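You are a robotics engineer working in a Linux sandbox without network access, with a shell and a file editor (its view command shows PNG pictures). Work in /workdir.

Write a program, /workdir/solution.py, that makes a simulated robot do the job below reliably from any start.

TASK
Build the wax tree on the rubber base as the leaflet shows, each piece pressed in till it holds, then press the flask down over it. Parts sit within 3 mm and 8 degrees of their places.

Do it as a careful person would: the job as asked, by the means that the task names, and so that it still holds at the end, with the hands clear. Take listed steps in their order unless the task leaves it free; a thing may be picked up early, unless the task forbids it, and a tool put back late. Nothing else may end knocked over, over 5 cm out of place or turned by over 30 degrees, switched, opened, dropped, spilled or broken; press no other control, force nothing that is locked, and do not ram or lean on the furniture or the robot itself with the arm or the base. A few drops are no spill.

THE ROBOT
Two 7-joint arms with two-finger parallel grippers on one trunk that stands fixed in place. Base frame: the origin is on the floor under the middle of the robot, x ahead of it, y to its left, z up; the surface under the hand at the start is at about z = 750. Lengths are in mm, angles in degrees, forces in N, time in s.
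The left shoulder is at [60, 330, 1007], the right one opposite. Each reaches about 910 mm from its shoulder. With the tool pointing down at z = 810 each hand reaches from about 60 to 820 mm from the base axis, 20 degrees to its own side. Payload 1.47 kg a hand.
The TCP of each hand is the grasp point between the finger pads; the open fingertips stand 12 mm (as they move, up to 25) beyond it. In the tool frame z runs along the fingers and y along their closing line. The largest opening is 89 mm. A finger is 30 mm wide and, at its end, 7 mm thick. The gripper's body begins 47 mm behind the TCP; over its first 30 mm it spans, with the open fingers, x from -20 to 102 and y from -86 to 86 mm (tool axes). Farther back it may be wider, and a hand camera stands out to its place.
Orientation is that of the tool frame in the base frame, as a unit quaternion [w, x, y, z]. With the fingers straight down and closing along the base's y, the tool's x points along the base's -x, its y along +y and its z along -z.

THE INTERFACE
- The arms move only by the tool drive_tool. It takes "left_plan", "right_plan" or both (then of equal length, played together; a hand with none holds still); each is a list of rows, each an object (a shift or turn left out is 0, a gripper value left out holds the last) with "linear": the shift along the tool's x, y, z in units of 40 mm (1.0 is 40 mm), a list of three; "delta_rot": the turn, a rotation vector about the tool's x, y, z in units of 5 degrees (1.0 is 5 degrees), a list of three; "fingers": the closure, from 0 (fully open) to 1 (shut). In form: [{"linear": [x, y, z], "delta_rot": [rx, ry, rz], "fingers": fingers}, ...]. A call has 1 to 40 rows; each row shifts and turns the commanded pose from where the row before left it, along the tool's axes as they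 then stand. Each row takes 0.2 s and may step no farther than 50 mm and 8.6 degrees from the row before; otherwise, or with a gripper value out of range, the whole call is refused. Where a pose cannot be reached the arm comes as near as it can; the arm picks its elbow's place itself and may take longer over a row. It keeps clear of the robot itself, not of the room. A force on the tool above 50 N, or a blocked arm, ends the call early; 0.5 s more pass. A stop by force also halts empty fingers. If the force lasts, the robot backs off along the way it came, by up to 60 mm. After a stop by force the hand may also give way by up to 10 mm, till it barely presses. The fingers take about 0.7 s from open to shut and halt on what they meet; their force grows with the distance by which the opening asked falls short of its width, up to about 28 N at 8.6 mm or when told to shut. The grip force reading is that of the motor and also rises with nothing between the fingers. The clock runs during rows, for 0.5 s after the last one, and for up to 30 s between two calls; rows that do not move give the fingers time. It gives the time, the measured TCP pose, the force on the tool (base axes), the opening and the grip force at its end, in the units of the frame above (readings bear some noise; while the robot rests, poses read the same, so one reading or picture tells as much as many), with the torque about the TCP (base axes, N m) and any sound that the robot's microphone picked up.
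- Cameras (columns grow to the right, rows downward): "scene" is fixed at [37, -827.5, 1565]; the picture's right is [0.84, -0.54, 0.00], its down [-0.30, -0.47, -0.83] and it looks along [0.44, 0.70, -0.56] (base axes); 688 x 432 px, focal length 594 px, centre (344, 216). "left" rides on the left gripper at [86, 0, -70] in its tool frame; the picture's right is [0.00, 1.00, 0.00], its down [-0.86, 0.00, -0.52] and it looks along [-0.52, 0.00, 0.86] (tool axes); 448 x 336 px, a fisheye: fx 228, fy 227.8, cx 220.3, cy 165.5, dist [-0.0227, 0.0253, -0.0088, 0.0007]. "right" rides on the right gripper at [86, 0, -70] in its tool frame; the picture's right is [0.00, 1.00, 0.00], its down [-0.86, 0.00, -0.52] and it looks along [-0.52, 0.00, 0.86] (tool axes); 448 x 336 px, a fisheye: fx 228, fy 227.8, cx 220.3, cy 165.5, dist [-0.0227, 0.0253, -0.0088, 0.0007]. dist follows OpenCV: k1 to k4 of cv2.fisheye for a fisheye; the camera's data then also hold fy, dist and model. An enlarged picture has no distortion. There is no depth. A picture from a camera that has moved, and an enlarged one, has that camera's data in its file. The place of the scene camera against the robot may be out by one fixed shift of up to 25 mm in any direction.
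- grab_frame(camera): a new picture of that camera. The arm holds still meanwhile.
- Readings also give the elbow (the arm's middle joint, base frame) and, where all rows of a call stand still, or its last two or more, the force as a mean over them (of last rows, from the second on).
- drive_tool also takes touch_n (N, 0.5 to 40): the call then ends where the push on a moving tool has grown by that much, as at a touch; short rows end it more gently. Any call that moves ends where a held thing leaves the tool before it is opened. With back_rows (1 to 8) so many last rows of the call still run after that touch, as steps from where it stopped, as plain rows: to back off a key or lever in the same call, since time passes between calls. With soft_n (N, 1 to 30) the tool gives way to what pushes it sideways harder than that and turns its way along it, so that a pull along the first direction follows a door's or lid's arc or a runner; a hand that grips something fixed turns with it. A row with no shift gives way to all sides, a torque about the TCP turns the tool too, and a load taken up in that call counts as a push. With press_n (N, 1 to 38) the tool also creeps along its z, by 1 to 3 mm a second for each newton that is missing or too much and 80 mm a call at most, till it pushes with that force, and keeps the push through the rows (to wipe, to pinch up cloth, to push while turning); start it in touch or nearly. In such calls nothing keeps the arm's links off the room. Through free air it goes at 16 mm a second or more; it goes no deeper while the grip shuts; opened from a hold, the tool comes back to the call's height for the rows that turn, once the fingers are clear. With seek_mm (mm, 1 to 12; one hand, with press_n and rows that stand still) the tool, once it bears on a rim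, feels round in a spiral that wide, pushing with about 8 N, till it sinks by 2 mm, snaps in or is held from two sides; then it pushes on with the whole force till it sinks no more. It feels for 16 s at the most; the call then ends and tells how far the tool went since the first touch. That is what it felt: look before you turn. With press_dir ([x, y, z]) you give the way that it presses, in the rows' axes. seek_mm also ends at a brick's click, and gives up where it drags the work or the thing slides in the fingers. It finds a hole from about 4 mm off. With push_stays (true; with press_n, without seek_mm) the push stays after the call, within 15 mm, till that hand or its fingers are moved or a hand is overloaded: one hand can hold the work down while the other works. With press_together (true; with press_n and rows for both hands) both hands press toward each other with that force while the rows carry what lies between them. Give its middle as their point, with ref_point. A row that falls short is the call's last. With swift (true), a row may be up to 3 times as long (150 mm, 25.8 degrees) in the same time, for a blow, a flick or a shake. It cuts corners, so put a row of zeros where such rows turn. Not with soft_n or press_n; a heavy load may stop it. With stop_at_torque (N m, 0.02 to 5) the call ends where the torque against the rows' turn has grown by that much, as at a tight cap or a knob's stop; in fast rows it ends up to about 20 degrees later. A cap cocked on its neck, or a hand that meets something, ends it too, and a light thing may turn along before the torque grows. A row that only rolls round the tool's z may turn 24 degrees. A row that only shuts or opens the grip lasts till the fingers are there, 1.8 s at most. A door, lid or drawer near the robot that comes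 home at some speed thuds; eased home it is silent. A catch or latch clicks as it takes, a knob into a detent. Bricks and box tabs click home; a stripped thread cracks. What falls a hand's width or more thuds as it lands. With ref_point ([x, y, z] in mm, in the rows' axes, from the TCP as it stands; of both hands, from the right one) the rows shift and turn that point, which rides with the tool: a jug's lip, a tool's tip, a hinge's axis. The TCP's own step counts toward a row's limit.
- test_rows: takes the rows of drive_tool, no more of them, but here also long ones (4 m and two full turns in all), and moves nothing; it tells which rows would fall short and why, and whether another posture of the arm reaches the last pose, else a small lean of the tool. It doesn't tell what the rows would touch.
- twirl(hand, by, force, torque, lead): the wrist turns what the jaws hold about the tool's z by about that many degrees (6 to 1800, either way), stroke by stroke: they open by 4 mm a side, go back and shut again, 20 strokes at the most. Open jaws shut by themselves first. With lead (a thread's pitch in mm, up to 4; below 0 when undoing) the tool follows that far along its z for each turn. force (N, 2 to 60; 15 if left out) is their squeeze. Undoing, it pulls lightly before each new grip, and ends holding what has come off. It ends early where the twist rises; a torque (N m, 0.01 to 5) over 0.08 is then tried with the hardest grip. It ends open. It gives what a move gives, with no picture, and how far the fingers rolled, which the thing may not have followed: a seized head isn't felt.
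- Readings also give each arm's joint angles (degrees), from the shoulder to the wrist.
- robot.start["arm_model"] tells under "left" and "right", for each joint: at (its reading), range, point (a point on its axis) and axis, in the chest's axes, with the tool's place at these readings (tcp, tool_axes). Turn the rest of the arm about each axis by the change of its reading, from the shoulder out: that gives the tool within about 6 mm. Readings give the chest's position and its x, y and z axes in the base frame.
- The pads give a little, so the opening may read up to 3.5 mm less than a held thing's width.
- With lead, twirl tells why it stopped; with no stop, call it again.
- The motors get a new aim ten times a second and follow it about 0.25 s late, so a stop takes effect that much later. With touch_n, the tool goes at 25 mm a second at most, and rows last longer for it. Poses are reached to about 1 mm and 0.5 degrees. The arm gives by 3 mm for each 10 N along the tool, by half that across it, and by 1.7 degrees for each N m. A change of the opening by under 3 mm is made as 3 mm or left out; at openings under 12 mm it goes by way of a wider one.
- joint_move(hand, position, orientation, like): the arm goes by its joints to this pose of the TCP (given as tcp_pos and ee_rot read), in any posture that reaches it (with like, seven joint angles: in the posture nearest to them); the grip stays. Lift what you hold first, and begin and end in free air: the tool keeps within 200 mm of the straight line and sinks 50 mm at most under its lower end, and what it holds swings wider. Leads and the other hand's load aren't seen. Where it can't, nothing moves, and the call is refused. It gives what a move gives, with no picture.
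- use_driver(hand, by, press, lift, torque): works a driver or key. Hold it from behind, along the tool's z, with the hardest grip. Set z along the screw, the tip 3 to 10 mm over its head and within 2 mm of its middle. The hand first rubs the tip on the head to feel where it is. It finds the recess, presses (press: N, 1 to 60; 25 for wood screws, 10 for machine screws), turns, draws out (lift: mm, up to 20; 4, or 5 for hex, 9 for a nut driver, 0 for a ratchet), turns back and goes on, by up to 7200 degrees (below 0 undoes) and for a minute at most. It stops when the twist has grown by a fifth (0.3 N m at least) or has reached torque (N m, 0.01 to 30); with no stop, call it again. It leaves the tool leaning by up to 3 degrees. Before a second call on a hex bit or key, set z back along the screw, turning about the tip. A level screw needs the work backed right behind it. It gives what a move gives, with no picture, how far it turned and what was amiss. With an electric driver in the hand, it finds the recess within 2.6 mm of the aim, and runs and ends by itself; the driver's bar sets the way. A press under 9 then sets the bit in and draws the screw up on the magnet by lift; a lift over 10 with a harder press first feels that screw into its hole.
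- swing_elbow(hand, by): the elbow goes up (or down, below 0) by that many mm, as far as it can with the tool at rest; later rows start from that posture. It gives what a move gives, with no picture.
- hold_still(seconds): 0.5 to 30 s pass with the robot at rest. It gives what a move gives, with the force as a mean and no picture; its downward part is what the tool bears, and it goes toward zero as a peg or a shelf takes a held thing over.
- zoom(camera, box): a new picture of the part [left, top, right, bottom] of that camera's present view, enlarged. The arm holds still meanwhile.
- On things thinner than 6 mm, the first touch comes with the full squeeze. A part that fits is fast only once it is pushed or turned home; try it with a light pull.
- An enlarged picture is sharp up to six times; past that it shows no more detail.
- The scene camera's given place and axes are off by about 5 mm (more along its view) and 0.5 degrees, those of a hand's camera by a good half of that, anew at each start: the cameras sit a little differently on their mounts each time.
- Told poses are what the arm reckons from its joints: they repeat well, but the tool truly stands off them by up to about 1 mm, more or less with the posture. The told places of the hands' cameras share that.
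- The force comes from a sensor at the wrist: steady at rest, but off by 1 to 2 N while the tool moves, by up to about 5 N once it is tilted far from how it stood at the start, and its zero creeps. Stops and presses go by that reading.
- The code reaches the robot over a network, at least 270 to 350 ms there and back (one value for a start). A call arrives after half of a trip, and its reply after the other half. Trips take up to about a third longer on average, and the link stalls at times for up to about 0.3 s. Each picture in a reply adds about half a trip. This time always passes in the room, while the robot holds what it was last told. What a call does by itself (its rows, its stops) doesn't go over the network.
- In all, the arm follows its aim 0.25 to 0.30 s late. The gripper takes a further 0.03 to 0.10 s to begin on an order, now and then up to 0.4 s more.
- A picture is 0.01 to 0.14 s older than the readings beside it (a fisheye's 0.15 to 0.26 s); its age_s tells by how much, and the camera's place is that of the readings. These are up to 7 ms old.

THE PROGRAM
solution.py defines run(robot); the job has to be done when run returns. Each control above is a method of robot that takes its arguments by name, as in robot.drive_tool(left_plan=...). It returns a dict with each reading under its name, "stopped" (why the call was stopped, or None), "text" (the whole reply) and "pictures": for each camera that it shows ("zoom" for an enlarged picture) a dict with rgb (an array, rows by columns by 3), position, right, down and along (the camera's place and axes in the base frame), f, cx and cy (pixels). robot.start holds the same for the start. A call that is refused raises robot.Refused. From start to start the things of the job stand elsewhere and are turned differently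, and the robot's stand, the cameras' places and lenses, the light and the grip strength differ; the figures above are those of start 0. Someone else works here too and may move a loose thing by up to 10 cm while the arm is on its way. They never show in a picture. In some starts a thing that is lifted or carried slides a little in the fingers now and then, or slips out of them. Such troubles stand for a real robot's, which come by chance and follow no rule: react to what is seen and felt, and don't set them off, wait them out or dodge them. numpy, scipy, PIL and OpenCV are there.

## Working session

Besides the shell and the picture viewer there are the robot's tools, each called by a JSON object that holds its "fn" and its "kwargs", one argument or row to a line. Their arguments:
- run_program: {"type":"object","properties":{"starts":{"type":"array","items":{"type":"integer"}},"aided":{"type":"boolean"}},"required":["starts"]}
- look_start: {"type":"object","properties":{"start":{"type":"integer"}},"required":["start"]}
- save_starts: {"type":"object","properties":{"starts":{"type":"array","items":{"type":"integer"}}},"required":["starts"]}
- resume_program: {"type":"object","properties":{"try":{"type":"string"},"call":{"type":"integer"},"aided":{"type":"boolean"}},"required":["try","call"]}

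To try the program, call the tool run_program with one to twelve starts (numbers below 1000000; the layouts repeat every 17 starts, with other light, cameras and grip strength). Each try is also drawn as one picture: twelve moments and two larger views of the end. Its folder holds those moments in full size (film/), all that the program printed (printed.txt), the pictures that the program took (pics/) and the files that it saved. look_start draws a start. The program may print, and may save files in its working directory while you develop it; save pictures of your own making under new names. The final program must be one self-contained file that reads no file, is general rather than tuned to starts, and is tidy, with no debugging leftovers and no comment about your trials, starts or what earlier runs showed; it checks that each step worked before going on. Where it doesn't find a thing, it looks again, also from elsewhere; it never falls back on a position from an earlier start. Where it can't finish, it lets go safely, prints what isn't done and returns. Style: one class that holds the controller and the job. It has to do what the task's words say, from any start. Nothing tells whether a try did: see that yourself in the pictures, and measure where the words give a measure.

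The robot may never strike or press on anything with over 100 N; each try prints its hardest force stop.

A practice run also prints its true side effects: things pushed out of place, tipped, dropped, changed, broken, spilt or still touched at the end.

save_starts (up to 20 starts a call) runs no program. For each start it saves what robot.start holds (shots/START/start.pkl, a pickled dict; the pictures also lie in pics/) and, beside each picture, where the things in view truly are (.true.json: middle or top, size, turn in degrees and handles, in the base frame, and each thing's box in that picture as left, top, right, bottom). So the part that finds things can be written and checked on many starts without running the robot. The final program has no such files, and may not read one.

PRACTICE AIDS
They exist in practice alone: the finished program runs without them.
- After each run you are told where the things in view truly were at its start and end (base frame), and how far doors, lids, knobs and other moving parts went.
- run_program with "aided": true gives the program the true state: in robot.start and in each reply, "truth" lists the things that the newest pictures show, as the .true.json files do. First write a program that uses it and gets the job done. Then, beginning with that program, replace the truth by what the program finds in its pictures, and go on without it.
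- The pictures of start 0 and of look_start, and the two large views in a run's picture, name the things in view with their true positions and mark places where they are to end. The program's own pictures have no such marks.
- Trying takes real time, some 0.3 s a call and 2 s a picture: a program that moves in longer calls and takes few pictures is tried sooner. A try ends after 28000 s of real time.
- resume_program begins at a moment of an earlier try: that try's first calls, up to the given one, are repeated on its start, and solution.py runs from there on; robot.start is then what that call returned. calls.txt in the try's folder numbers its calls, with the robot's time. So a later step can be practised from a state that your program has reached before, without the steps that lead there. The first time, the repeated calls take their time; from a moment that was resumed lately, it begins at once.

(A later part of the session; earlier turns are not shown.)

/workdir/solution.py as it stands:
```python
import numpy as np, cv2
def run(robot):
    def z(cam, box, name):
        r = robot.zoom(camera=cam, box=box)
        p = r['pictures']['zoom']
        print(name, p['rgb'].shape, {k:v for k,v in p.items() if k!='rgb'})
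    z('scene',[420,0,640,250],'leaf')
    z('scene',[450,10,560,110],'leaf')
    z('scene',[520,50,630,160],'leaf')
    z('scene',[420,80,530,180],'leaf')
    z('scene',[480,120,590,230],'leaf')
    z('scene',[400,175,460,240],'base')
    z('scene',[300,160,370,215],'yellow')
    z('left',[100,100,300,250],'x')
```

{"fn": "run_program", "kwargs": {
  "starts": [3],
  "aided": true
}}

```text
start 3: the program ran to its end; ended at 4 s after 8 calls; force stops 0; side effects: none; picture: runs/003_start3/film.png
truly, at the start (base frame, mm): rubber sprue base middle [655.0, 166.0, 762.0], turned -7.0 degrees; wax stem middle [627.0, 263.0, 756.0], turned -87.0 degrees; red wax tier middle [456.0, 454.0, 778.0], turned -132.0 degrees; wax band middle [435.0, 74.0, 772.0], turned -90.0 degrees; wax band middle [475.0, 26.0, 772.0], turned -90.0 degrees; wax band middle [515.0, 74.0, 772.0], turned -90.0 degrees; wax band middle [555.0, 26.0, 772.0], turned -90.0 degrees; wax band middle [595.0, 74.0, 772.0], turned -90.0 degrees; yellow wax tier middle [475.0, 275.0, 773.0], turned -91.0 degrees; wax signet middle [380.0, -58.0, 753.0], turned 74.0 degrees; wax signet middle [699.0, -199.0, 753.0], turned 83.0 degrees; wax signet middle [384.0, 187.0, 753.0], turned -139.0 degrees; wax signet middle [515.0, -27.0, 753.0], turned 111.0 degrees; wax signet middle [672.0, 0.0, 753.0], turned -35.0 degrees; wax dome middle [694.0, 316.0, 754.0], turned 32.0 degrees; perforated flask middle [633.0, -89.0, 794.0], turned 146.0 degrees
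truly, at the end (base frame, mm): rubber sprue base middle [655.0, 166.0, 762.0], turned -7.0 degrees; wax stem middle [627.0, 263.0, 756.0], turned -87.0 degrees; red wax tier middle [456.0, 454.0, 778.0], turned -132.0 degrees; wax band middle [435.0, 74.0, 772.0], turned -90.0 degrees; wax band middle [475.0, 26.0, 772.0], turned -90.0 degrees; wax band middle [515.0, 74.0, 772.0], turned -90.0 degrees; wax band middle [555.0, 26.0, 772.0], turned -90.0 degrees; wax band middle [595.0, 74.0, 772.0], turned -90.0 degrees; yellow wax tier middle [475.0, 275.0, 773.0], turned -91.0 degrees; wax signet middle [380.0, -58.0, 753.0], turned 74.0 degrees; wax signet middle [699.0, -199.0, 753.0], turned 83.0 degrees; wax signet middle [384.0, 187.0, 753.0], turned -139.0 degrees; wax signet middle [515.0, -27.0, 753.0], turned 111.0 degrees; wax signet middle [672.0, 0.0, 753.0], turned -35.0 degrees; wax dome middle [694.0, 316.0, 754.0], turned 32.0 degrees; perforated flask middle [633.0, -89.0, 794.0], turned 146.0 degrees
leaf (432, 688, 3) {'position': array([ 369.1, -452.2, 1595. ]), 'right': array([ 0.9841, -0.1775,  0.    ]), 'down': array([-0.1406, -0.7795, -0.6104]), 'along': array([ 0.1084,  0.6007, -0.7921]), 'f': 947.3, 'cx': 93.6, 'cy': 373.2, 'age_s': 0.084}
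leaf (432, 688, 3) {'position': array([ 369.1, -452.2, 1595. ]), 'right': array([ 0.9841, -0.1775,  0.    ]), 'down': array([-0.1406, -0.7795, -0.6104]), 'along': array([ 0.1084,  0.6007, -0.7921]), 'f': 2368.2, 'cx': -351.5, 'cy': 889.9, 'age_s': 0.098}
leaf (432, 688, 3) {'position': array([ 369.1, -452.2, 1595. ]), 'right': array([ 0.9841, -0.1775,  0.    ]), 'down': array([-0.1406, -0.7795, -0.6104]), 'along': array([ 0.1084,  0.6007, -0.7921]), 'f': 2152.9, 'cx': -563.2, 'cy': 651.9, 'age_s': 0.055}
leaf (432, 688, 3) {'position': array([ 369.1, -452.2, 1595. ]), 'right': array([ 0.9841, -0.1775,  0.    ]), 'down': array([-0.1406, -0.7795, -0.6104]), 'along': array([ 0.1084,  0.6007, -0.7921]), 'f': 2368.2, 'cx': -221.9, 'cy': 587.5, 'age_s': 0.079}
leaf (432, 688, 3) {'position': array([ 369.1, -452.2, 1595. ]), 'right': array([ 0.9841, -0.1775,  0.    ]), 'down': array([-0.1406, -0.7795, -0.6104]), 'along': array([ 0.1084,  0.6007, -0.7921]), 'f': 2152.9, 'cx': -406.1, 'cy': 377.0, 'age_s': 0.103}
base (432, 688, 3) {'position': array([ 369.1, -452.2, 1595. ]), 'right': array([ 0.9841, -0.1775,  0.    ]), 'down': array([-0.1406, -0.7795, -0.6104]), 'along': array([ 0.1084,  0.6007, -0.7921]), 'f': 3643.4, 'cx': -227.6, 'cy': 272.5, 'age_s': 0.061}
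yellow (432, 688, 3) {'position': array([ 369.1, -452.2, 1595. ]), 'right': array([ 0.9841, -0.1775,  0.    ]), 'down': array([-0.1406, -0.7795, -0.6104]), 'along': array([ 0.1084,  0.6007, -0.7921]), 'f': 4305.8, 'cx': 414.7, 'cy': 439.9, 'age_s': 0.075}
x (448, 448, 3) {'position': array([ 279.7,  140.5, 1167. ]), 'right': array([0.0029, 1.    , 0.0023]), 'down': array([ 0.8557, -0.0037,  0.5176]), 'along': array([ 5.176e-01,  5.000e-04, -8.557e-01]), 'f': 445.6, 'cx': 276.0, 'cy': 200.3, 'age_s': 0.248}
```

```bash
cd /workdir; ls runs/003_start3 runs/003_start3/pics; cat runs/003_start3/calls.txt; cat > mont.py <<'E'
import sys, cv2, numpy as np
# usage: mont.py out cols width files...
out,cols,w=sys.argv[1],int(sys.argv[2]),int(sys.argv[3])
ims=[]
import os
for f in sys.argv[4:]:
    im=cv2.imread(f); im=cv2.resize(im,(w,int(im.shape[0]*w/im.shape[1])),interpolation=cv2.INTER_AREA if im.shape[1]>w else cv2.INTER_CUBIC)
    cv2.putText(im,os.path.basename(f)[:-4],(3,14),0,0.5,(0,255,255),1); ims.append(im)
h=max(i.shape[0] for i in ims)
ims=[np.pad(i,((0,h-i.shape[0]),(0,0),(0,0))) for i in ims]
while len(ims)%cols: ims.append(ims[0]*0)
cv2.imwrite(out,np.vstack([np.hstack(ims[i:i+cols]) for i in range(0,len(ims),cols)]))
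E
python3 mont.py v/a.png 2 688 runs/003_start3/pics/00[1-7]_zoom.png
```

```text
runs/003_start3:
calls.txt
film
film.png
pics
printed.txt
solution.py

runs/003_start3/pics:
000_left.json
000_left.png
000_right.json
000_right.png
000_scene.json
000_scene.png
001_zoom.json
001_zoom.png
002_zoom.json
002_zoom.png
003_zoom.json
003_zoom.png
004_zoom.json
004_zoom.png
005_zoom.json
005_zoom.png
006_zoom.json
006_zoom.png
007_zoom.json
007_zoom.png
008_zoom.json
008_zoom.png
1 0.2 s zoom
2 0.7 s zoom
3 1.1 s zoom
4 1.6 s zoom
5 2.1 s zoom
6 2.6 s zoom
7 3.1 s zoom
8 3.6 s zoom
```

View /workdir/v/a.png

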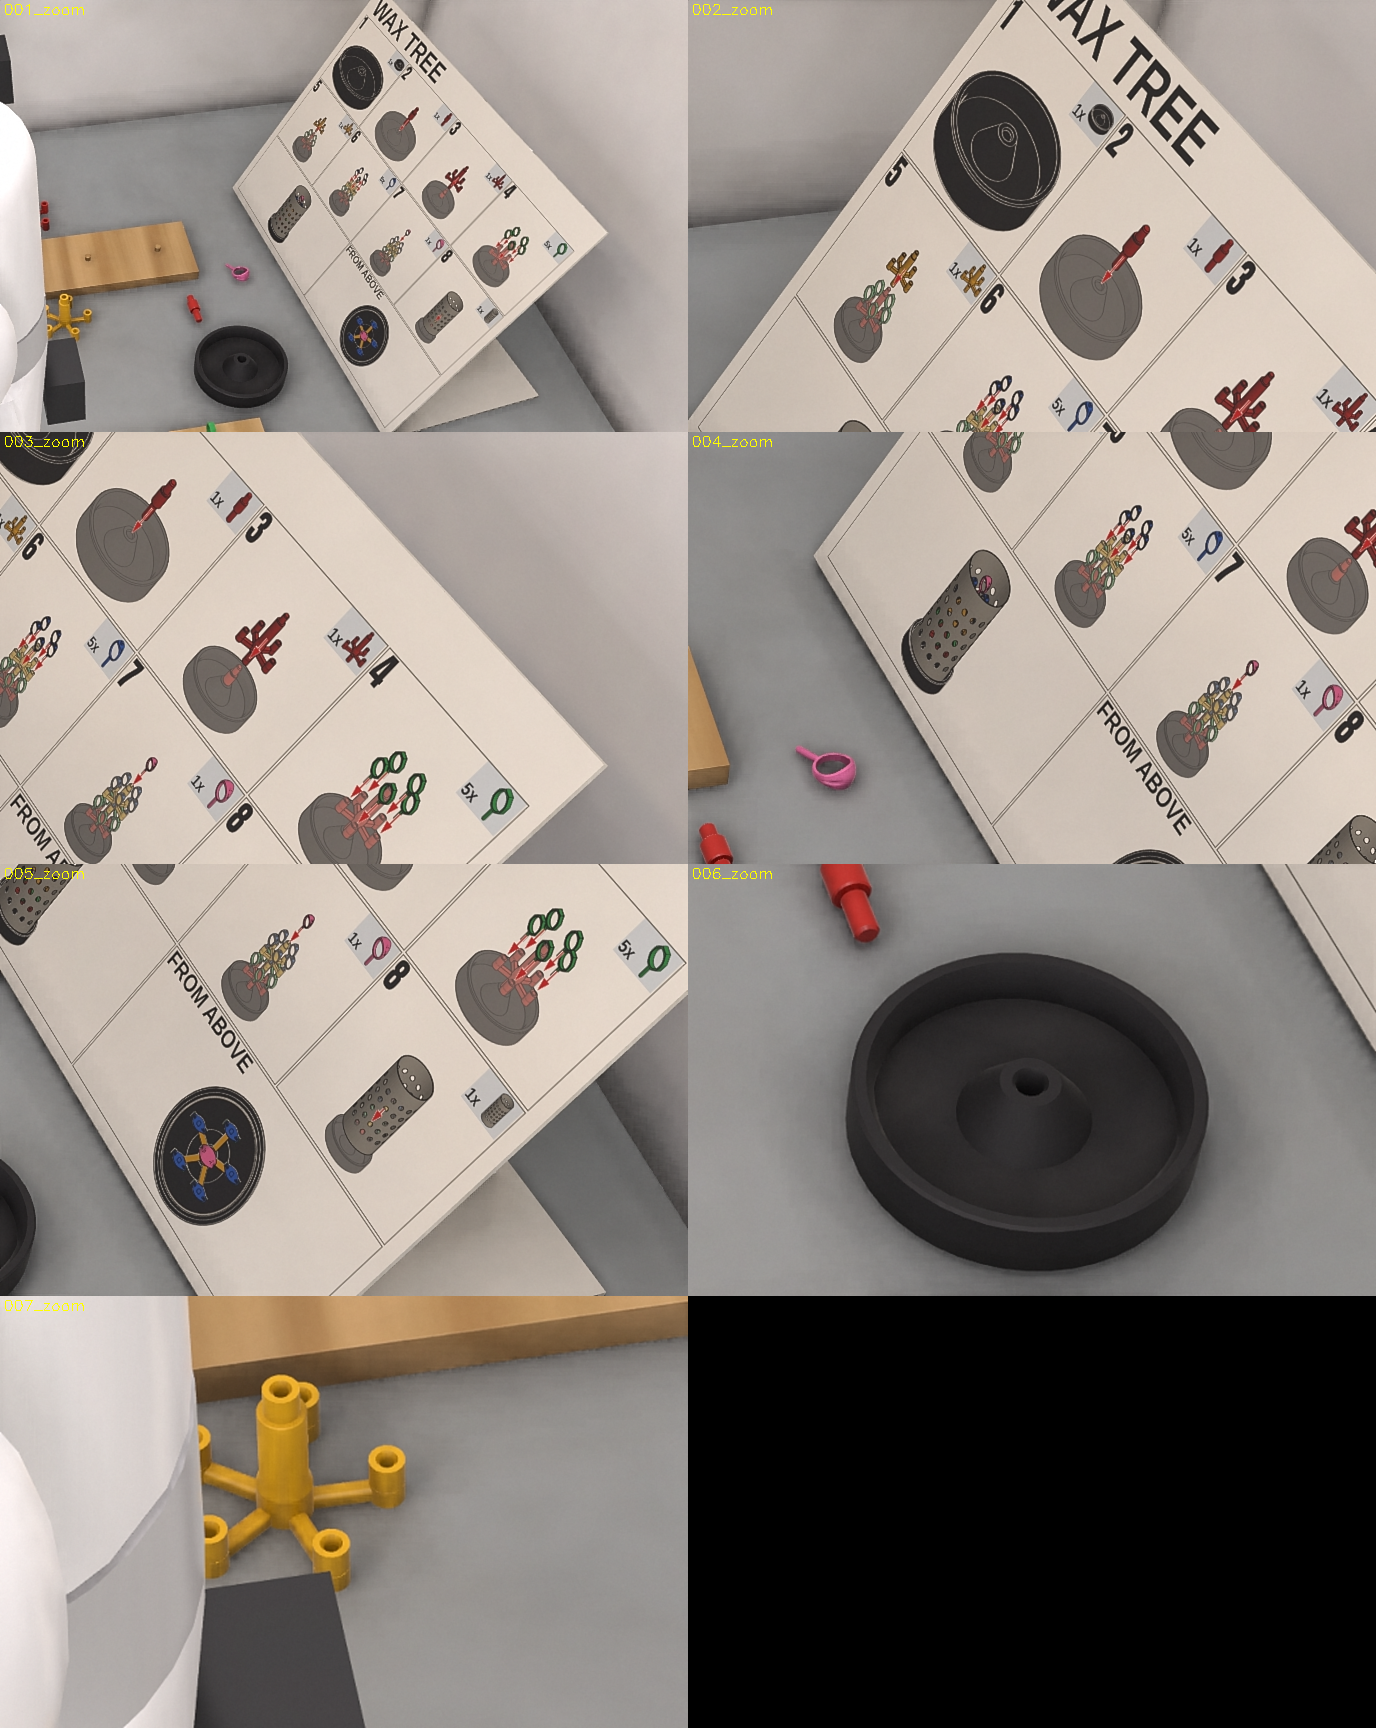

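```bash
cd /workdir; cat > xlib.py <<'E'
import numpy as np, cv2, pickle, time
from scipy.spatial.transform import Rotation as Rot
np.set_printoptions(precision=2, suppress=True, linewidth=160)
def unit(v):
    v=np.asarray(v,float); return v/np.linalg.norm(v)
def rz(a): return Rot.from_euler('z',a,degrees=True).as_matrix()
def ry(a): return Rot.from_euler('y',a,degrees=True).as_matrix()
def rx(a): return Rot.from_euler('x',a,degrees=True).as_matrix()
DOWN=np.diag([-1.,1,-1])
CAMP=np.array([86.,0,-70]); CAMA=unit([-0.5174,0,0.8558])
class X:
    def __init__(s,robot):
        s.r=robot; s.last=robot.start; s.st=dict(robot.start); s.log=[]; s.truth={}
        s.note(robot.start)
    def note(s,r):
        for k,v in r.items():
            if k.startswith(('left_','right_')): s.st[k]=v
        s.last=r
        return r
    def pose(s,h):
        q=s.st[h+'_ee_rot']
        return np.array(s.st[h+'_tcp_pos'],float),Rot.from_quat([q[1],q[2],q[3],q[0]]).as_matrix()
    def rows(s,p0,R0,p,R,step=40,rstep=8,fingers=None):
        rv=Rot.from_matrix(R0.T@R).as_rotvec()
        n=max(1,int(np.ceil(np.linalg.norm(p-p0)/step)),int(np.ceil(np.degrees(np.linalg.norm(rv))/rstep)))
        out=[]
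        for i in range(n):
            Ri=R0@Rot.from_rotvec(rv*i/n).as_matrix()
            row={'linear':(Ri.T@(p-p0)/n/40).tolist(),'delta_rot':(np.degrees(rv)/n/5).tolist()}
            if fingers is not None: row['fingers']=fingers
            out.append(row)
        return out
    def go(s,h,p,R=None,step=40,rstep=8,fingers=None,say=True,**kw):
        p0,R0=s.pose(h); p=np.asarray(p,float)
        if R is None: R=R0
        rows=s.rows(p0,R0,p,R,step,rstep,fingers)
        for i in range(0,len(rows),40):
            r=s.note(s.r.drive_tool(**{h+'_plan':rows[i:i+40]},**kw))
        p1,R1=s.pose(h)
        if say: print('go',h,p,'err',p1-p,'%.2f'%np.degrees(Rot.from_matrix(R.T@R1).magnitude()),'F',r[h+'_contact_force'],'open',r[h+'_opening'],r['stopped'],r[h+'_joint angles'],'t',r['time_s'])
        return r
    def grip(s,h,f):
        r=s.note(s.r.drive_tool(**{h+'_plan':[{'fingers':f}]}))
        print('grip',h,f,r[h+'_opening'],r[h+'_grasp_force'],r[h+'_contact_force'],r['stopped']); return r
    def campose(s,target,dist,az,el):
        # camera at azimuth az (direction it looks), looking down by el
        a=rz(az)@np.array([np.cos(np.radians(el)),0,-np.sin(np.radians(el))])
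        R=rz(az)@ry(el-58.84)@DOWN
        return np.asarray(target)-a*dist-R@CAMP,R
    def px(s,h,P):
        p,R=s.pose(h); q=R.T@(np.asarray(P)-p)-CAMP
        x,y,z=q[1],q@np.array([-.8558,0,-.5174]),q@CAMA
        r=np.hypot(x,y)+1e-9; th=np.arctan2(r,z)
        k=s.r.start['pictures'][h] if 'pictures' in s.r.start and h in s.r.start['pictures'] else dict(f=228,cx=220.3,cy=165.5)
        return k['cx']+k['f']*th*x/r,k['cy']+k['f']*th*y/r,np.linalg.norm(q)
    def zoom(s,h,P,size,name=''):
        u,v,d=s.px(h,P); w=max(228*size/d/2,20)
        box=[int(max(0,u-w)),int(max(0,v-w)),int(min(448,u+w)),int(min(336,v+w))]
        r=s.r.zoom(camera=h,box=box); p=r['pictures']['zoom']
        s.log.append(dict(name=name,hand=h,pic=p,pose=s.pose(h),truth=r.get('truth'),box=box))
        print('zoom',name,box,p['f'],p['cx'],p['cy'],p['rgb'].shape,p['along'])
        return p
    def save(s):
        pickle.dump(s.log,open('log.pkl','wb'))
E
cat > mk.sh <<'E'
#!/bin/bash
cat "$@" > /workdir/solution.py
E
chmod +x mk.sh
cat > e1.py <<'E'
def run(robot):
    x=X(robot)
    print(robot.start['truth'][:2] if isinstance(robot.start['truth'],list) else robot.start['truth'].keys())
    t=time.time()
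    p,R=x.campose([475,275,773],170,0,60)
    r=x.go('left',p+[0,0,30],R)
    print(r['text']); print({k:(v if k!='pictures' else list(v)) for k,v in r.items() if k not in('text',)})
    x.zoom('left',[475,275,773],90,'yellow')
    r=robot.grab_frame(camera='left'); print(r['text'], r.keys())
    print(time.time()-t)
    for name,P,sz,d in (('stem',[627,263,756],55,160),('dome',[694,316,754],50,160),('base',[655,166,762],130,170),('red',[456,454,778],90,190),('band',[515,74,772],60,170),('signet',[384,187,753],50,160)):
        for az,el in ((0,75),(0,45)):
            p,R=x.campose(P,d,az,el)
            p=p.copy()
            if p[2]<850: 
                a=rz(az)@np.array([np.cos(np.radians(el)),0,-np.sin(np.radians(el))]); p=p-a*(850-p[2])/-a[2]
            x.go('left',p,R,fingers=0)
            x.zoom('left',P,sz,name)
    print(time.time()-t)
    x.save()
E
./mk.sh xlib.py e1.py
```

```text
(no output)
```

{"fn": "run_program", "kwargs": {
  "starts": [3],
  "aided": true
}}

```text
start 3: the program ran to its end; ended at 37 s after 27 calls; force stops 0; side effects: none; picture: runs/004_start3/film.png
truly, at the start (base frame, mm): rubber sprue base middle [655.0, 166.0, 762.0], turned -7.0 degrees; wax stem middle [627.0, 263.0, 756.0], turned -87.0 degrees; red wax tier middle [456.0, 454.0, 778.0], turned -132.0 degrees; wax band middle [435.0, 74.0, 772.0], turned -90.0 degrees; wax band middle [475.0, 26.0, 772.0], turned -90.0 degrees; wax band middle [515.0, 74.0, 772.0], turned -90.0 degrees; wax band middle [555.0, 26.0, 772.0], turned -90.0 degrees; wax band middle [595.0, 74.0, 772.0], turned -90.0 degrees; yellow wax tier middle [475.0, 275.0, 773.0], turned -91.0 degrees; wax signet middle [380.0, -58.0, 753.0], turned 74.0 degrees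; wax signet middle [699.0, -199.0, 753.0], turned 83.0 degrees; wax signet middle [384.0, 187.0, 753.0], turned -139.0 degrees; wax signet middle [515.0, -27.0, 753.0], turned 111.0 degrees; wax signet middle [672.0, 0.0, 753.0], turned -35.0 degrees; wax dome middle [694.0, 316.0, 754.0], turned 32.0 degrees; perforated flask middle [633.0, -89.0, 794.0], turned 146.0 degrees
truly, at the end (base frame, mm): rubber sprue base middle [655.0, 166.0, 762.0], turned -7.0 degrees; wax stem middle [627.0, 263.0, 756.0], turned -87.0 degrees; red wax tier middle [456.0, 454.0, 778.0], turned -132.0 degrees; wax band middle [435.0, 74.0, 772.0], turned -90.0 degrees; wax band middle [475.0, 26.0, 772.0], turned -90.0 degrees; wax band middle [515.0, 74.0, 772.0], turned -90.0 degrees; wax band middle [555.0, 26.0, 772.0], turned -90.0 degrees; wax band middle [595.0, 74.0, 772.0], turned -90.0 degrees; yellow wax tier middle [475.0, 275.0, 773.0], turned -91.0 degrees; wax signet middle [380.0, -58.0, 753.0], turned 74.0 degrees; wax signet middle [699.0, -199.0, 753.0], turned 83.0 degrees; wax signet middle [384.0, 187.0, 753.0], turned -139.0 degrees; wax signet middle [515.0, -27.0, 753.0], turned 111.0 degrees; wax signet middle [672.0, 0.0, 753.0], turned -35.0 degrees; wax dome middle [694.0, 316.0, 754.0], turned 32.0 degrees; perforated flask middle [633.0, -89.0, 794.0], turned 146.0 degrees
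-0.1, 0.3] open 88.8 None [9.1, 12.6, -1.5, 127.2, -4.1, 26.1, -168.6] t 7.8
zoom stem [188, 134, 251, 197] 1596.5 229.7 223.8 (448, 448, 3) [ 0.71  0.   -0.7 ]
go left [706.97 316.   850.  ] err [-2.97 -1.7  -0.4 ] 1.02 F [-0.3, -0.1, -0.1] open 88.8 None [-3.0, 63.3, 12.3, 37.5, -9.8, 95.1, -175.3] t 10.8
zoom dome [193, 137, 251, 196] 1671.2 210.9 216.2 (448, 448, 3) [ 0.27 -0.   -0.96]
go left [650.85 316.   850.  ] err [-0.35  0.4   0.5 ] 0.46 F [0.2, 0.1, 0.3] open 88.8 None [-18.5, 24.1, 21.1, 111.6, -15.3, 33.1, -168.3] t 13.1
zoom dome [192, 138, 248, 194] 1671.2 226.2 220.0 (448, 448, 3) [ 0.7  -0.   -0.71]
go left [670.11 166.   850.  ] err [-0.01  0.9  -0.7 ] 0.46 F [-0.2, 0.0, -0.1] open 88.8 None [4.0, 58.2, 21.6, 48.9, -13.7, 90.7, -160.1] t 16.1
zoom base [138, 84, 298, 245] 576.3 230.7 226.9 (448, 448, 3) [ 0.26  0.   -0.96]
go left [619.85 166.   850.  ] err [-1.15  0.4   0.3 ] 0.24 F [-0.1, 0.1, 0.3] open 88.8 None [-3.7, 23.1, 22.1, 113.0, -22.0, 34.0, -147.2] t 18.2
zoom base [143, 89, 297, 243] 608.4 224.8 222.2 (448, 448, 3) [ 0.71 -0.   -0.71]
go left [469.94 454.   870.36] err [ 0.26 -2.8  -1.16] 0.21 F [-0.3, 0.1, 0.1] open 88.8 None [-75.1, 24.4, 66.3, 117.6, -25.8, 71.3, -175.1] t 22.1
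zoom red [169, 110, 277, 219] 896.7 212.3 227.9 (448, 448, 3) [ 0.26  0.   -0.97]
go left [421.9  454.   864.95] err [ 0.9  -0.5   0.65] 0.24 F [0.1, 0.1, 0.2] open 88.8 None [-134.1, 37.3, 109.7, 151.6, -49.5, 39.4, -165.7] t 24.4
zoom red [167, 110, 275, 218] 906.0 220.7 230.2 (448, 448, 3) [ 0.71 -0.01 -0.71]
go left [532.79  74.   850.  ] err [ 0.81  3.5  -0.5 ] 0.37 F [-0.4, 0.1, -0.2] open 88.8 None [-16.2, 45.7, 55.8, 91.1, -28.1, 76.5, -134.6] t 28.6
zoom band [176, 125, 254, 203] 1277.2 254.8 232.9 (448, 448, 3) [ 0.26  0.   -0.97]
go left [489.85  74.   850.  ] err [-0.95 -1.   -0.3 ] 0.50 F [-0.1, 0.1, -0.1] open 88.8 None [-27.6, 18.7, 61.4, 128.9, -41.7, 36.6, -116.8] t 31.5
zoom band [183, 127, 260, 204] 1296.2 216.8 223.8 (448, 448, 3) [ 0.71 -0.01 -0.71]
go left [396.7 187.  850. ] err [-0.5 -0.9  0.4] 0.13 F [-0.9, -0.1, -0.1] open 88.8 None [-63.0, 16.9, 85.0, 133.7, -11.9, 60.5, -148.6] t 33.8
zoom signet [192, 136, 250, 195] 1671.2 218.6 223.8 (448, 448, 3) [ 0.26  0.   -0.97]
go left [339.85 187.   850.  ] err [-0.65 -0.5   0.3 ] 0.49 F [-0.2, 0.0, 0.0] open 88.8 None [-112.5, 34.6, 136.9, 164.9, -49.6, 39.3, -113.6] t 36.0
zoom signet [193, 137, 249, 193] 1671.2 218.6 227.6 (448, 448, 3) [ 0.71 -0.   -0.71]
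12.24011492729187
```

```bash
cd /workdir; d=$(ls -d runs/*|tail -1); cat $d/printed.txt | cut -c1-2500; ls $d $d/pics | head -60
```

```text
[{'name': 'rubber sprue base', 'centre': [655.0, 166.0, 762.0], 'size': [104.0, 104.0, 24.0], 'yaw': -7.0, 'tilt': 0, 'foot_top_z': [750.0, 774.0]}, {'name': 'wax stem', 'centre': [627.0, 263.0, 756.0], 'size': [13.0, 13.0, 40.0], 'yaw': -87.0, 'tilt': 90, 'foot_top_z': [750.0, 763.0]}]
go left [474.57 275.   878.5 ] err [-0.87  0.7   0.1 ] 0.34 F [0.1, 0.1, 0.1] open 88.8 None [55.2, -2.9, -47.5, 134.5, -2.8, 48.8, -170.2] t 2.3
time_s: 2.3
left_tcp_pos: [473.7, 275.7, 878.6]
left_ee_rot: [-0.011, -0.002, 1.0, 0.002]
left_contact_force: [0.1, 0.1, 0.1]
left_moment: [-0.01, 0.01, 0.0]
left_opening: 88.8
left_grasp_force: 0.2
left_joint angles: [55.2, -2.9, -47.5, 134.5, -2.8, 48.8, -170.2]
left_elbow: [104.1, 335.1, 1300.9]
right_tcp_pos: [369.9, -130.9, 1077.3]
right_ee_rot: [0.0, 0.001, 1.0, 0.0]
right_contact_force: [-0.2, 0.0, 0.2]
right_moment: [-0.01, -0.03, 0.0]
right_opening: 88.8
right_grasp_force: 0.1
right_joint angles: [60.9, -23.6, -22.5, 119.9, -8.9, 82.1, -138.5]
right_elbow: [42.1, -403.1, 1295.1]
left joints allow a turn about the tool's z of: [0.0, -340.0]
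chest position: [-0.0, -0.0, 1007.1]
chest axes: [[1.0, 0.0, 0.0], [0.0, 1.0, 0.0], [0.0, 0.0, 1.0]]
{'stopped': None, 'time_s': 2.3, 'left_tcp_pos': [473.7, 275.7, 878.6], 'left_ee_rot': [-0.011, -0.002, 1.0, 0.002], 'left_contact_force': [0.1, 0.1, 0.1], 'left_moment': [-0.01, 0.01, 0.0], 'left_opening': 88.8, 'left_grasp_force': 0.2, 'left_joint angles': [55.2, -2.9, -47.5, 134.5, -2.8, 48.8, -170.2], 'left_elbow': [104.1, 335.1, 1300.9], 'right_tcp_pos': [369.9, -130.9, 1077.3], 'right_ee_rot': [0.0, 0.001, 1.0, 0.0], 'right_contact_force': [-0.2, 0.0, 0.2], 'right_moment': [-0.01, -0.03, 0.0], 'right_opening': 88.8, 'right_grasp_force': 0.1, 'right_joint angles': [60.9, -23.6, -22.5, 119.9, -8.9, 82.1, -138.5], 'right_elbow': [42.1, -403.1, 1295.1], "left joints allow a turn about the tool's z of": [0.0, -340.0], 'chest position': [-0.0, -0.0, 1007.1], 'chest axes': [[1.0, 0.0, 0.0], [0.0, 1.0, 0.0], [0.0, 0.0, 1.0]], 'truth': [{'name': 'rubber sprue base', 'centre': [655.0, 166.0, 762.0], 'size': [104.0, 104.0, 24.0], 'yaw': -7.0, 'tilt': 0, 'foot_top_z': [750.0, 774.0]}, {'name': 'wax stem', 'centre': [627.0, 263.0, 756.0], 'size': [13.0, 13.0, 40.0], 'yaw': -87.0, 'tilt': 90, 'foot_top_z': [750.0, 763.0]}, {'name': 'red wax tier', 'centre': [456.0, 454.0, 778.0], 'size': [61.0, 58.0, 56.0], 'yaw': -132.0, 'tilt': 0, 'foot_top_z': [750.0, 806.0]}, {'name': 'wax band', 'centre': [435.0, 74.0, 772.0], 'size': [20.0, 6.0, 34.0], 'yaw': -90.0, 'tilt': 0, 'foot_top_z': [755.0, 789.0]}, {'name': 'wax band', 'centre': [475.0, 26.0, 772.0], 'size': [20.0, 6.0, 34.0], 'yaw': -90.0, 'tilt': 0, 'foot_top_z': [755.0, 789.0]}, {'name': 'wax band', 'centre': [515.0, 74.0, 772.0], 'size': [20.0, 6.0, 34.0], 'yaw': -90.0, 'tilt': 0, 'foot_top_z': [755.0, 789.0]}, {'name': 'wax band',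 'centre': [555.0, 26.0, 772.0], 'size': [20.0, 6.0, 34.0], 'yaw': -90.0, 'tilt': 0, 'foot_top_z': [755.0, 789.0]}, {'name': 'wax band', 'centre': [595.0, 74.0, 772.0], 'size': [20.0, 6.0, 34.0], 'yaw': -90.0, 'tilt': 0, 'foot_top_z': [755.0, 789.0]}, {'name': 'yellow wax tier', 'centre': [475.0, 275.0, 773.0], 'size': [61.0, 58.0, 46.0], 'yaw': -91.0, 'tilt': 0, 'foot_top_z': [750.0, 796.0]}, {'name': 'wax signet', 'centre': [380.0, -58.0, 753.0], 'size': [20.0, 10.0, 37.0], 'yaw': 74.0, 'tilt': 85, 'foot_top_z': [747.0, 760.0]}, {'name': 'wax signet', 'centre': [699.0, -199.0, 753.0], 'size': [20.0, 10.0, 37.0], 'yaw': 83.0, 'tilt': 85, 'foot_top_z': [747.0, 760.0]}, {'name': 'wax signet', 'centre': [384.0, 187.0, 753.0], 'size': [20.0, 10.0, 37.0], 'yaw': -139.0, 'tilt': 85, 'foot_t
zoom yellow [166, 97, 271, 201] 923.0 232.0 296.2 (448, 448, 3) [ 0.5   0.   -0.87]
taken dict_keys(['stopped', 'text', 'taken', 'truth', 'pictures'])
1.2634339332580566
go left [640.5 263.  850. ] err [ 0.6 -1.2  0.6] 0.60 F [0.1, 0.3, 0.4] open 88.8 None [5.9, 43.0, 0.0, 72.4, 1.9, 80.8, -175.1] t 5.5
zoom stem [189, 132, 255, 197] 1525.2 212.1 230.8 (448, 448, 3) [ 0.26 -0.01 -0.97]
go left [585.85 263.   850.  ] err [-0.55  0.1  -1.  ] 0.52 F [0.1, -0.1, 0.3] open 88.8 None [9.1, 12.6, -1.5, 127.2, -4.1, 26.1, -168.6] t 7.8
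zoom stem [188, 134, 251, 197] 1596.5 229.7 223.8 (448, 448, 3) [ 0.71  0.   -0.7 ]
go left [706.97 316.   850.  ] err [-2.97 -1.7  -0.4 ] 1.02 F [-0.3, -0.1, -0.1] open 88.8 None [-3.0, 63.3, 12.3, 37.5, -9.8, 95.1, -175.3] t 10.8
zoom dome [193, 137, 251, 196] 1671.2 210.9 216.2 (448, 448, 3) [ 0.27 -0.   -0.96]
go left [650.85 316.   850.  ] err [-0.35  0.4   0.5 ] 0.46 F [0.2, 0.1, 0.3] open 88.8 None [-18.5, 24.1, 21.1, 111.6, -15.3, 33.1, -168.3] t 13.1
zoom dome [192, 138, 248, 194] 1671.2 226.2 220.0 (448, 448, 3) [ 0.7  -0.   -0.71]
go left [670.11 166.   850.  ] err [-0.01  0.9  -0.7 ] 0.46 F [-0.2, 0.0, -0.1] open 88.8 None [4.0, 58.2, 21.6, 48.9, -13.7, 90.7, -160.1] t 16.1
zoom base [138, 84, 298, 245] 576.3 230.7 226.9 (448, 448, 3) [ 0.26  0.   -0.96]
go left [619.85 166.   850.  ] err [-1.15  0.4   0.3 ] 0.24 F [-0.1, 0.1, 0.3] open 88.8 None [-3.7, 23.1, 22.1, 113.0, -22.0, 34.0, -147.2] t 18.2
zoom base [143, 89, 297, 243] 608.4 224.8 222.2 (448, 448, 3) [ 0.71 -0.   -0.71]
go left [469.94 454.   870.36] err [ 0.26 -2.8  -1.16] 0.21 F [-0.3, 0.1, 0.1] open 88.8 None [-75.1, 24.4, 66.3, 117.6, -25.8, 71.3, -175.1] t 22.1
zoom red [169, 110, 277, 219] 896.7 212.3 227.9 (448, 448, 3) [ 0.26  0.   -0.97]
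go left [421.9  454.   864.95] err [ 0.9  -0.5   0.65] 0.24 F [0.1, 0.1, 0.2] open 88.8 None [-134.1, 37.3, 109.7, 151.6, -49.5, 39.4, -165.7] t 24.4
zoom red [167, 110, 275, 218] 906.0 220.7 230.2 (448, 448, 3) [ 0.71 -0.01 -0.71]
go left [532.79  74.   850.  ] err [ 0.81  3.5  -0.5 ] 0.37 F [-0.4, 0.1, -0.2] open 88.8 None [-16.2, 45.7, 55.8, 91.1, -28.1, 76.5, -134.6] t 28.6
zoom band [176, 125, 254, 203] 1277.2 254.8 232.9 (448, 448, 3) [ 0.26  0.   -0.97]
go left [489.85  74.   850.  ] err [-0.95 -1.   -0.3 ] 0.50 F [-0.1, 0.1, -0.1] open 88.8 None [-27.6, 18.7, 61.4, 128.9, -41.7, 36.6, -116.8] t 31.5
zoom band [183, 127, 260, 204] 1296.2 216.8 223.8 (448, 448, 3) [ 0.71 -0.01 -0.71]
go left [396.7 187.  850. ] err [-0.5 -0.9  0.4] 0.13 F [-0.9, -0.1, -0.1] open 88.8 None [-63.0, 16.9, 85.0, 133.7, -11.9, 60.5, -148.6] t 33.8
zoom signet [192, 136, 250, 195] 1671.2 218.6 223.8 (448, 448, 3) [ 0.26  0.   -0.97]
go left [339.85 187.   850.  ] err [-0.65 -0.5   0.3 ] 0.49 F [-0.2, 0.0, 0.0] open 88.8 None [-112.5, 34.6, 136.9, 164.9, -49.6, 39.3, -113.6] t 36.0
zoom signet [193, 137, 249, 193] 1671.2 218.6 227.6 (448, 448, 3) [ 0.71 -0.   -0.71]
12.24011492729187
runs/004_start3:
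calls.txt
film
film.png
log.pkl
pics
printed.txt
solution.py

runs/004_start3/pics:
000_left.json
000_left.png
000_right.json
000_right.png
000_scene.json
000_scene.png
002_zoom.json
002_zoom.png
003_left.json
003_left.png
006_zoom.json
006_zoom.png
008_zoom.json
008_zoom.png
011_zoom.json
011_zoom.png
013_zoom.json
013_zoom.png
016_zoom.json
016_zoom.png
018_zoom.json
018_zoom.png
021_zoom.json
021_zoom.png
023_zoom.json
023_zoom.png
026_zoom.json
026_zoom.png
028_zoom.json
028_zoom.png
031_zoom.json
031_zoom.png
033_zoom.json
033_zoom.png
```

```bash
cd /workdir; d=$(ls -d runs/*|tail -1); python3 mont.py v/a.png 4 448 $d/pics/0{02,06,08,11,13,18,21,23,26,28,31,33}_zoom.png; cat $d/calls.txt | head -8
```

```text
1 2.3 s drive_tool
2 2.6 s zoom
3 3.1 s grab_frame
4 5.5 s drive_tool
5 5.8 s zoom
6 7.8 s drive_tool
7 8.1 s zoom
8 10.8 s drive_tool
```

View /workdir/v/a.png

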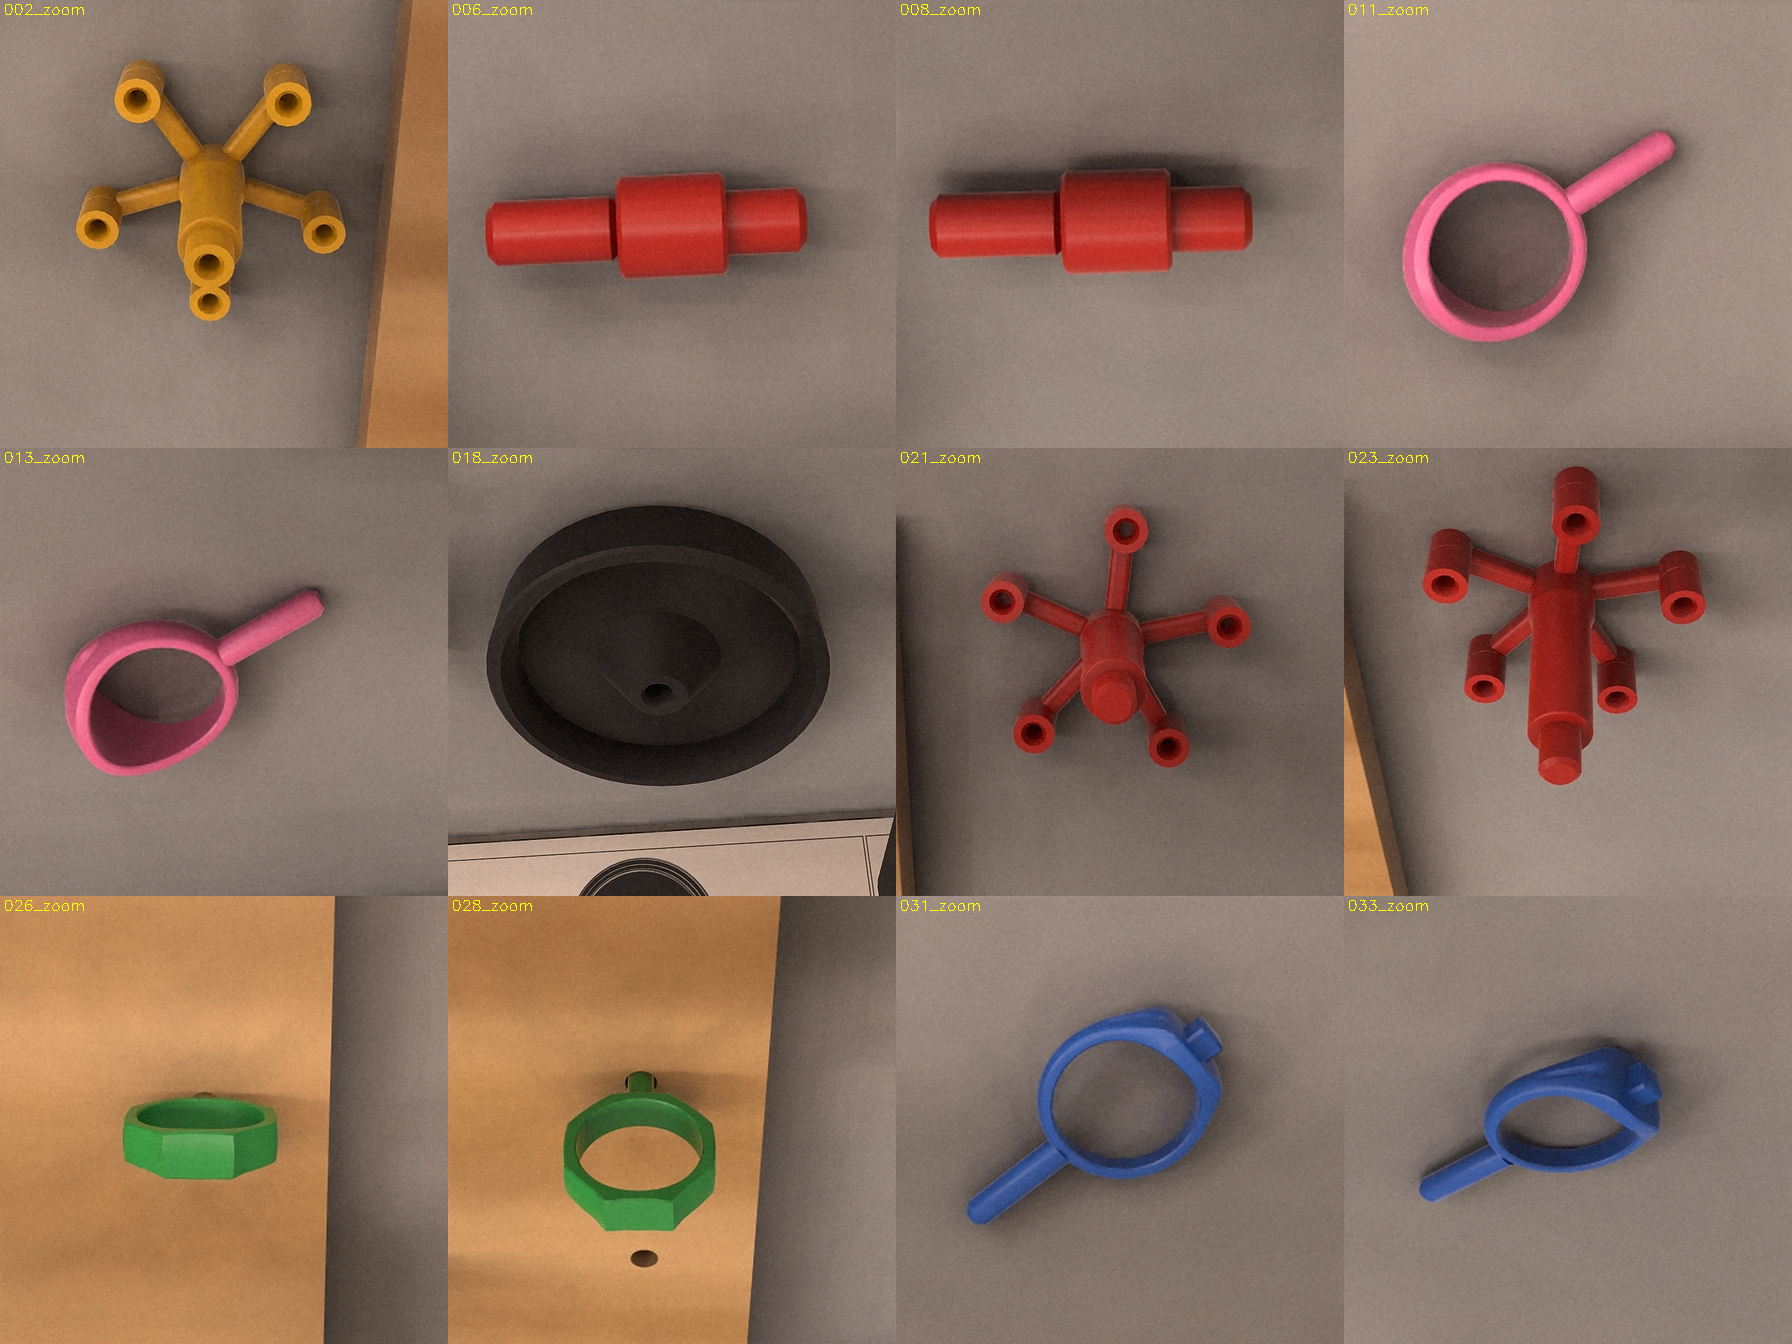

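```bash
cd /workdir; cat > e1.py <<'E'
def run(robot):
    x=X(robot)
    p,R=x.campose([790,190,830],230,0,40)
    x.go('left',p,R)
    robot.grab_frame(camera='left')
    for box in ([100,60,340,300],):
        robot.zoom(camera='left',box=box)
    for v in (100,150,200,250):
        for u in (130,190,250,310):
            robot.zoom(camera='left',box=[u-35,v-35,u+35,v+35])
    # gripper views
    x.go('left',[500,60,950],DOWN)
    P=np.array([500,60,975])
    p,R=x.campose(P,260,90,15)
    x.go('right',p,R)
    x.zoom('right',P,170,'side')
    x.grip('left',0.75)
    x.zoom('right',P-[0,0,20],80,'side')
    x.zoom('right',P+[0,0,80],330,'side')
    x.go('left',[500,60,950],rz(90)@DOWN)
    x.zoom('right',P,170,'front')
    x.zoom('right',P-[0,0,20],80,'front')
    x.zoom('right',P+[0,0,80],330,'side')
    x.grip('left',0)
    x.zoom('right',P,170,'front')
    x.grip('left',1)
    x.zoom('right',P,170,'front')
    x.save()
E
./mk.sh xlib.py e1.py
```

```text
(no output)
```

{"fn": "run_program", "kwargs": {
  "starts": [3]
}}

```text
start 3: the program ran to its end; ended at 30 s after 33 calls; force stops 0; side effects: none; picture: runs/005_start3/film.png
truly, at the start (base frame, mm): rubber sprue base middle [655.0, 166.0, 762.0], turned -7.0 degrees; wax stem middle [627.0, 263.0, 756.0], turned -87.0 degrees; red wax tier middle [456.0, 454.0, 778.0], turned -132.0 degrees; wax band middle [435.0, 74.0, 772.0], turned -90.0 degrees; wax band middle [475.0, 26.0, 772.0], turned -90.0 degrees; wax band middle [515.0, 74.0, 772.0], turned -90.0 degrees; wax band middle [555.0, 26.0, 772.0], turned -90.0 degrees; wax band middle [595.0, 74.0, 772.0], turned -90.0 degrees; yellow wax tier middle [475.0, 275.0, 773.0], turned -91.0 degrees; wax signet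 middle [380.0, -58.0, 753.0], turned 74.0 degrees; wax signet middle [699.0, -199.0, 753.0], turned 83.0 degrees; wax signet middle [384.0, 187.0, 753.0], turned -139.0 degrees; wax signet middle [515.0, -27.0, 753.0], turned 111.0 degrees; wax signet middle [672.0, 0.0, 753.0], turned -35.0 degrees; wax dome middle [694.0, 316.0, 754.0], turned 32.0 degrees; perforated flask middle [633.0, -89.0, 794.0], turned 146.0 degrees
truly, at the end (base frame, mm): rubber sprue base middle [655.0, 166.0, 762.0], turned -7.0 degrees; wax stem middle [627.0, 263.0, 756.0], turned -87.0 degrees; red wax tier middle [456.0, 454.0, 778.0], turned -132.0 degrees; wax band middle [435.0, 74.0, 772.0], turned -90.0 degrees; wax band middle [475.0, 26.0, 772.0], turned -90.0 degrees; wax band middle [515.0, 74.0, 772.0], turned -90.0 degrees; wax band middle [555.0, 26.0, 772.0], turned -90.0 degrees; wax band middle [595.0, 74.0, 772.0], turned -90.0 degrees; yellow wax tier middle [475.0, 275.0, 773.0], turned -91.0 degrees; wax signet middle [380.0, -58.0, 753.0], turned 74.0 degrees; wax signet middle [699.0, -199.0, 753.0], turned 83.0 degrees; wax signet middle [384.0, 187.0, 753.0], turned -139.0 degrees; wax signet middle [515.0, -27.0, 753.0], turned 111.0 degrees; wax signet middle [672.0, 0.0, 753.0], turned -35.0 degrees; wax dome middle [694.0, 316.0, 754.0], turned 32.0 degrees; perforated flask middle [633.0, -89.0, 794.0], turned 146.0 degrees
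go left [717.81 190.   939.36] err [0.29 0.7  0.64] 0.14 F [0.4, -0.3, 1.2] open 88.8 None [35.5, 30.9, -28.1, 89.4, 14.0, 44.9, -175.4] t 2.7
go left [500.  60. 950.] err [-0.9 -1.6 -0.7] 0.36 F [-0.2, 0.1, -0.1] open 88.8 None [52.2, 10.4, -21.9, 107.9, 4.4, 62.5, -151.1] t 14.0
go right [ 500.    -80.63 1051.37] err [-23.4   -9.57   5.63] 17.32 F [0.4, 0.5, 1.0] open 88.8 None [148.0, -115.7, -36.3, 120.2, -86.6, 110.5, -175.4] t 17.9
zoom side [158, 108, 298, 248] 670.2 197.4 181.2 (448, 448, 3) [ 0.22  0.9  -0.37]
grip left 0.75 22.8 0.0 [-0.2, 0.0, 0.3] None
zoom side [194, 131, 259, 195] 1546.3 180.6 241.0 (448, 448, 3) [ 0.22  0.9  -0.37]
zoom side [92, 101, 378, 336] 230.7 190.3 125.3 (448, 448, 3) [ 0.22  0.9  -0.37]
go left [500.  60. 950.] err [-0.1 -0.7 -0.1] 0.36 F [-0.2, -0.1, 0.0] open 22.8 None [60.4, 11.1, -31.0, 107.9, 6.4, 62.6, -63.3] t 24.1
zoom front [158, 108, 298, 248] 670.2 197.4 181.2 (448, 448, 3) [ 0.22  0.9  -0.37]
zoom front [194, 131, 259, 195] 1546.3 180.6 241.0 (448, 448, 3) [ 0.22  0.9  -0.37]
zoom side [92, 101, 378, 336] 230.7 190.3 125.3 (448, 448, 3) [ 0.22  0.9  -0.37]
grip left 0 88.3 0.1 [-0.2, 0.1, 0.0] None
zoom front [158, 108, 298, 248] 670.2 197.4 181.2 (448, 448, 3) [ 0.22  0.9  -0.37]
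grip left 1 0.0 21.0 [-0.2, 0.1, -0.1] None
zoom front [158, 108, 298, 248] 670.2 197.4 181.2 (448, 448, 3) [ 0.22  0.9  -0.37]
```

```bash
cd /workdir; d=$(ls -d runs/*|tail -1); ls $d/pics/*zoom.png | xargs -n1 basename | tr '\n' ' '; python3 mont.py v/a.png 4 336 $(ls $d/pics/*zoom.png | sed -n 2,17p); python3 mont.py v/b.png 4 448 $(ls $d/pics/*zoom.png | sed -n 18,30p)
```

```text
003_zoom.png 004_zoom.png 005_zoom.png 006_zoom.png 008_zoom.png 009_zoom.png 010_zoom.png 011_zoom.png 012_zoom.png 013_zoom.png 014_zoom.png 015_zoom.png 016_zoom.png 017_zoom.png 018_zoom.png 020_zoom.png 021_zoom.png 025_zoom.png 027_zoom.png 028_zoom.png 031_zoom.png 032_zoom.png 033_zoom.png 035_zoom.png 038_zoom.png 
```

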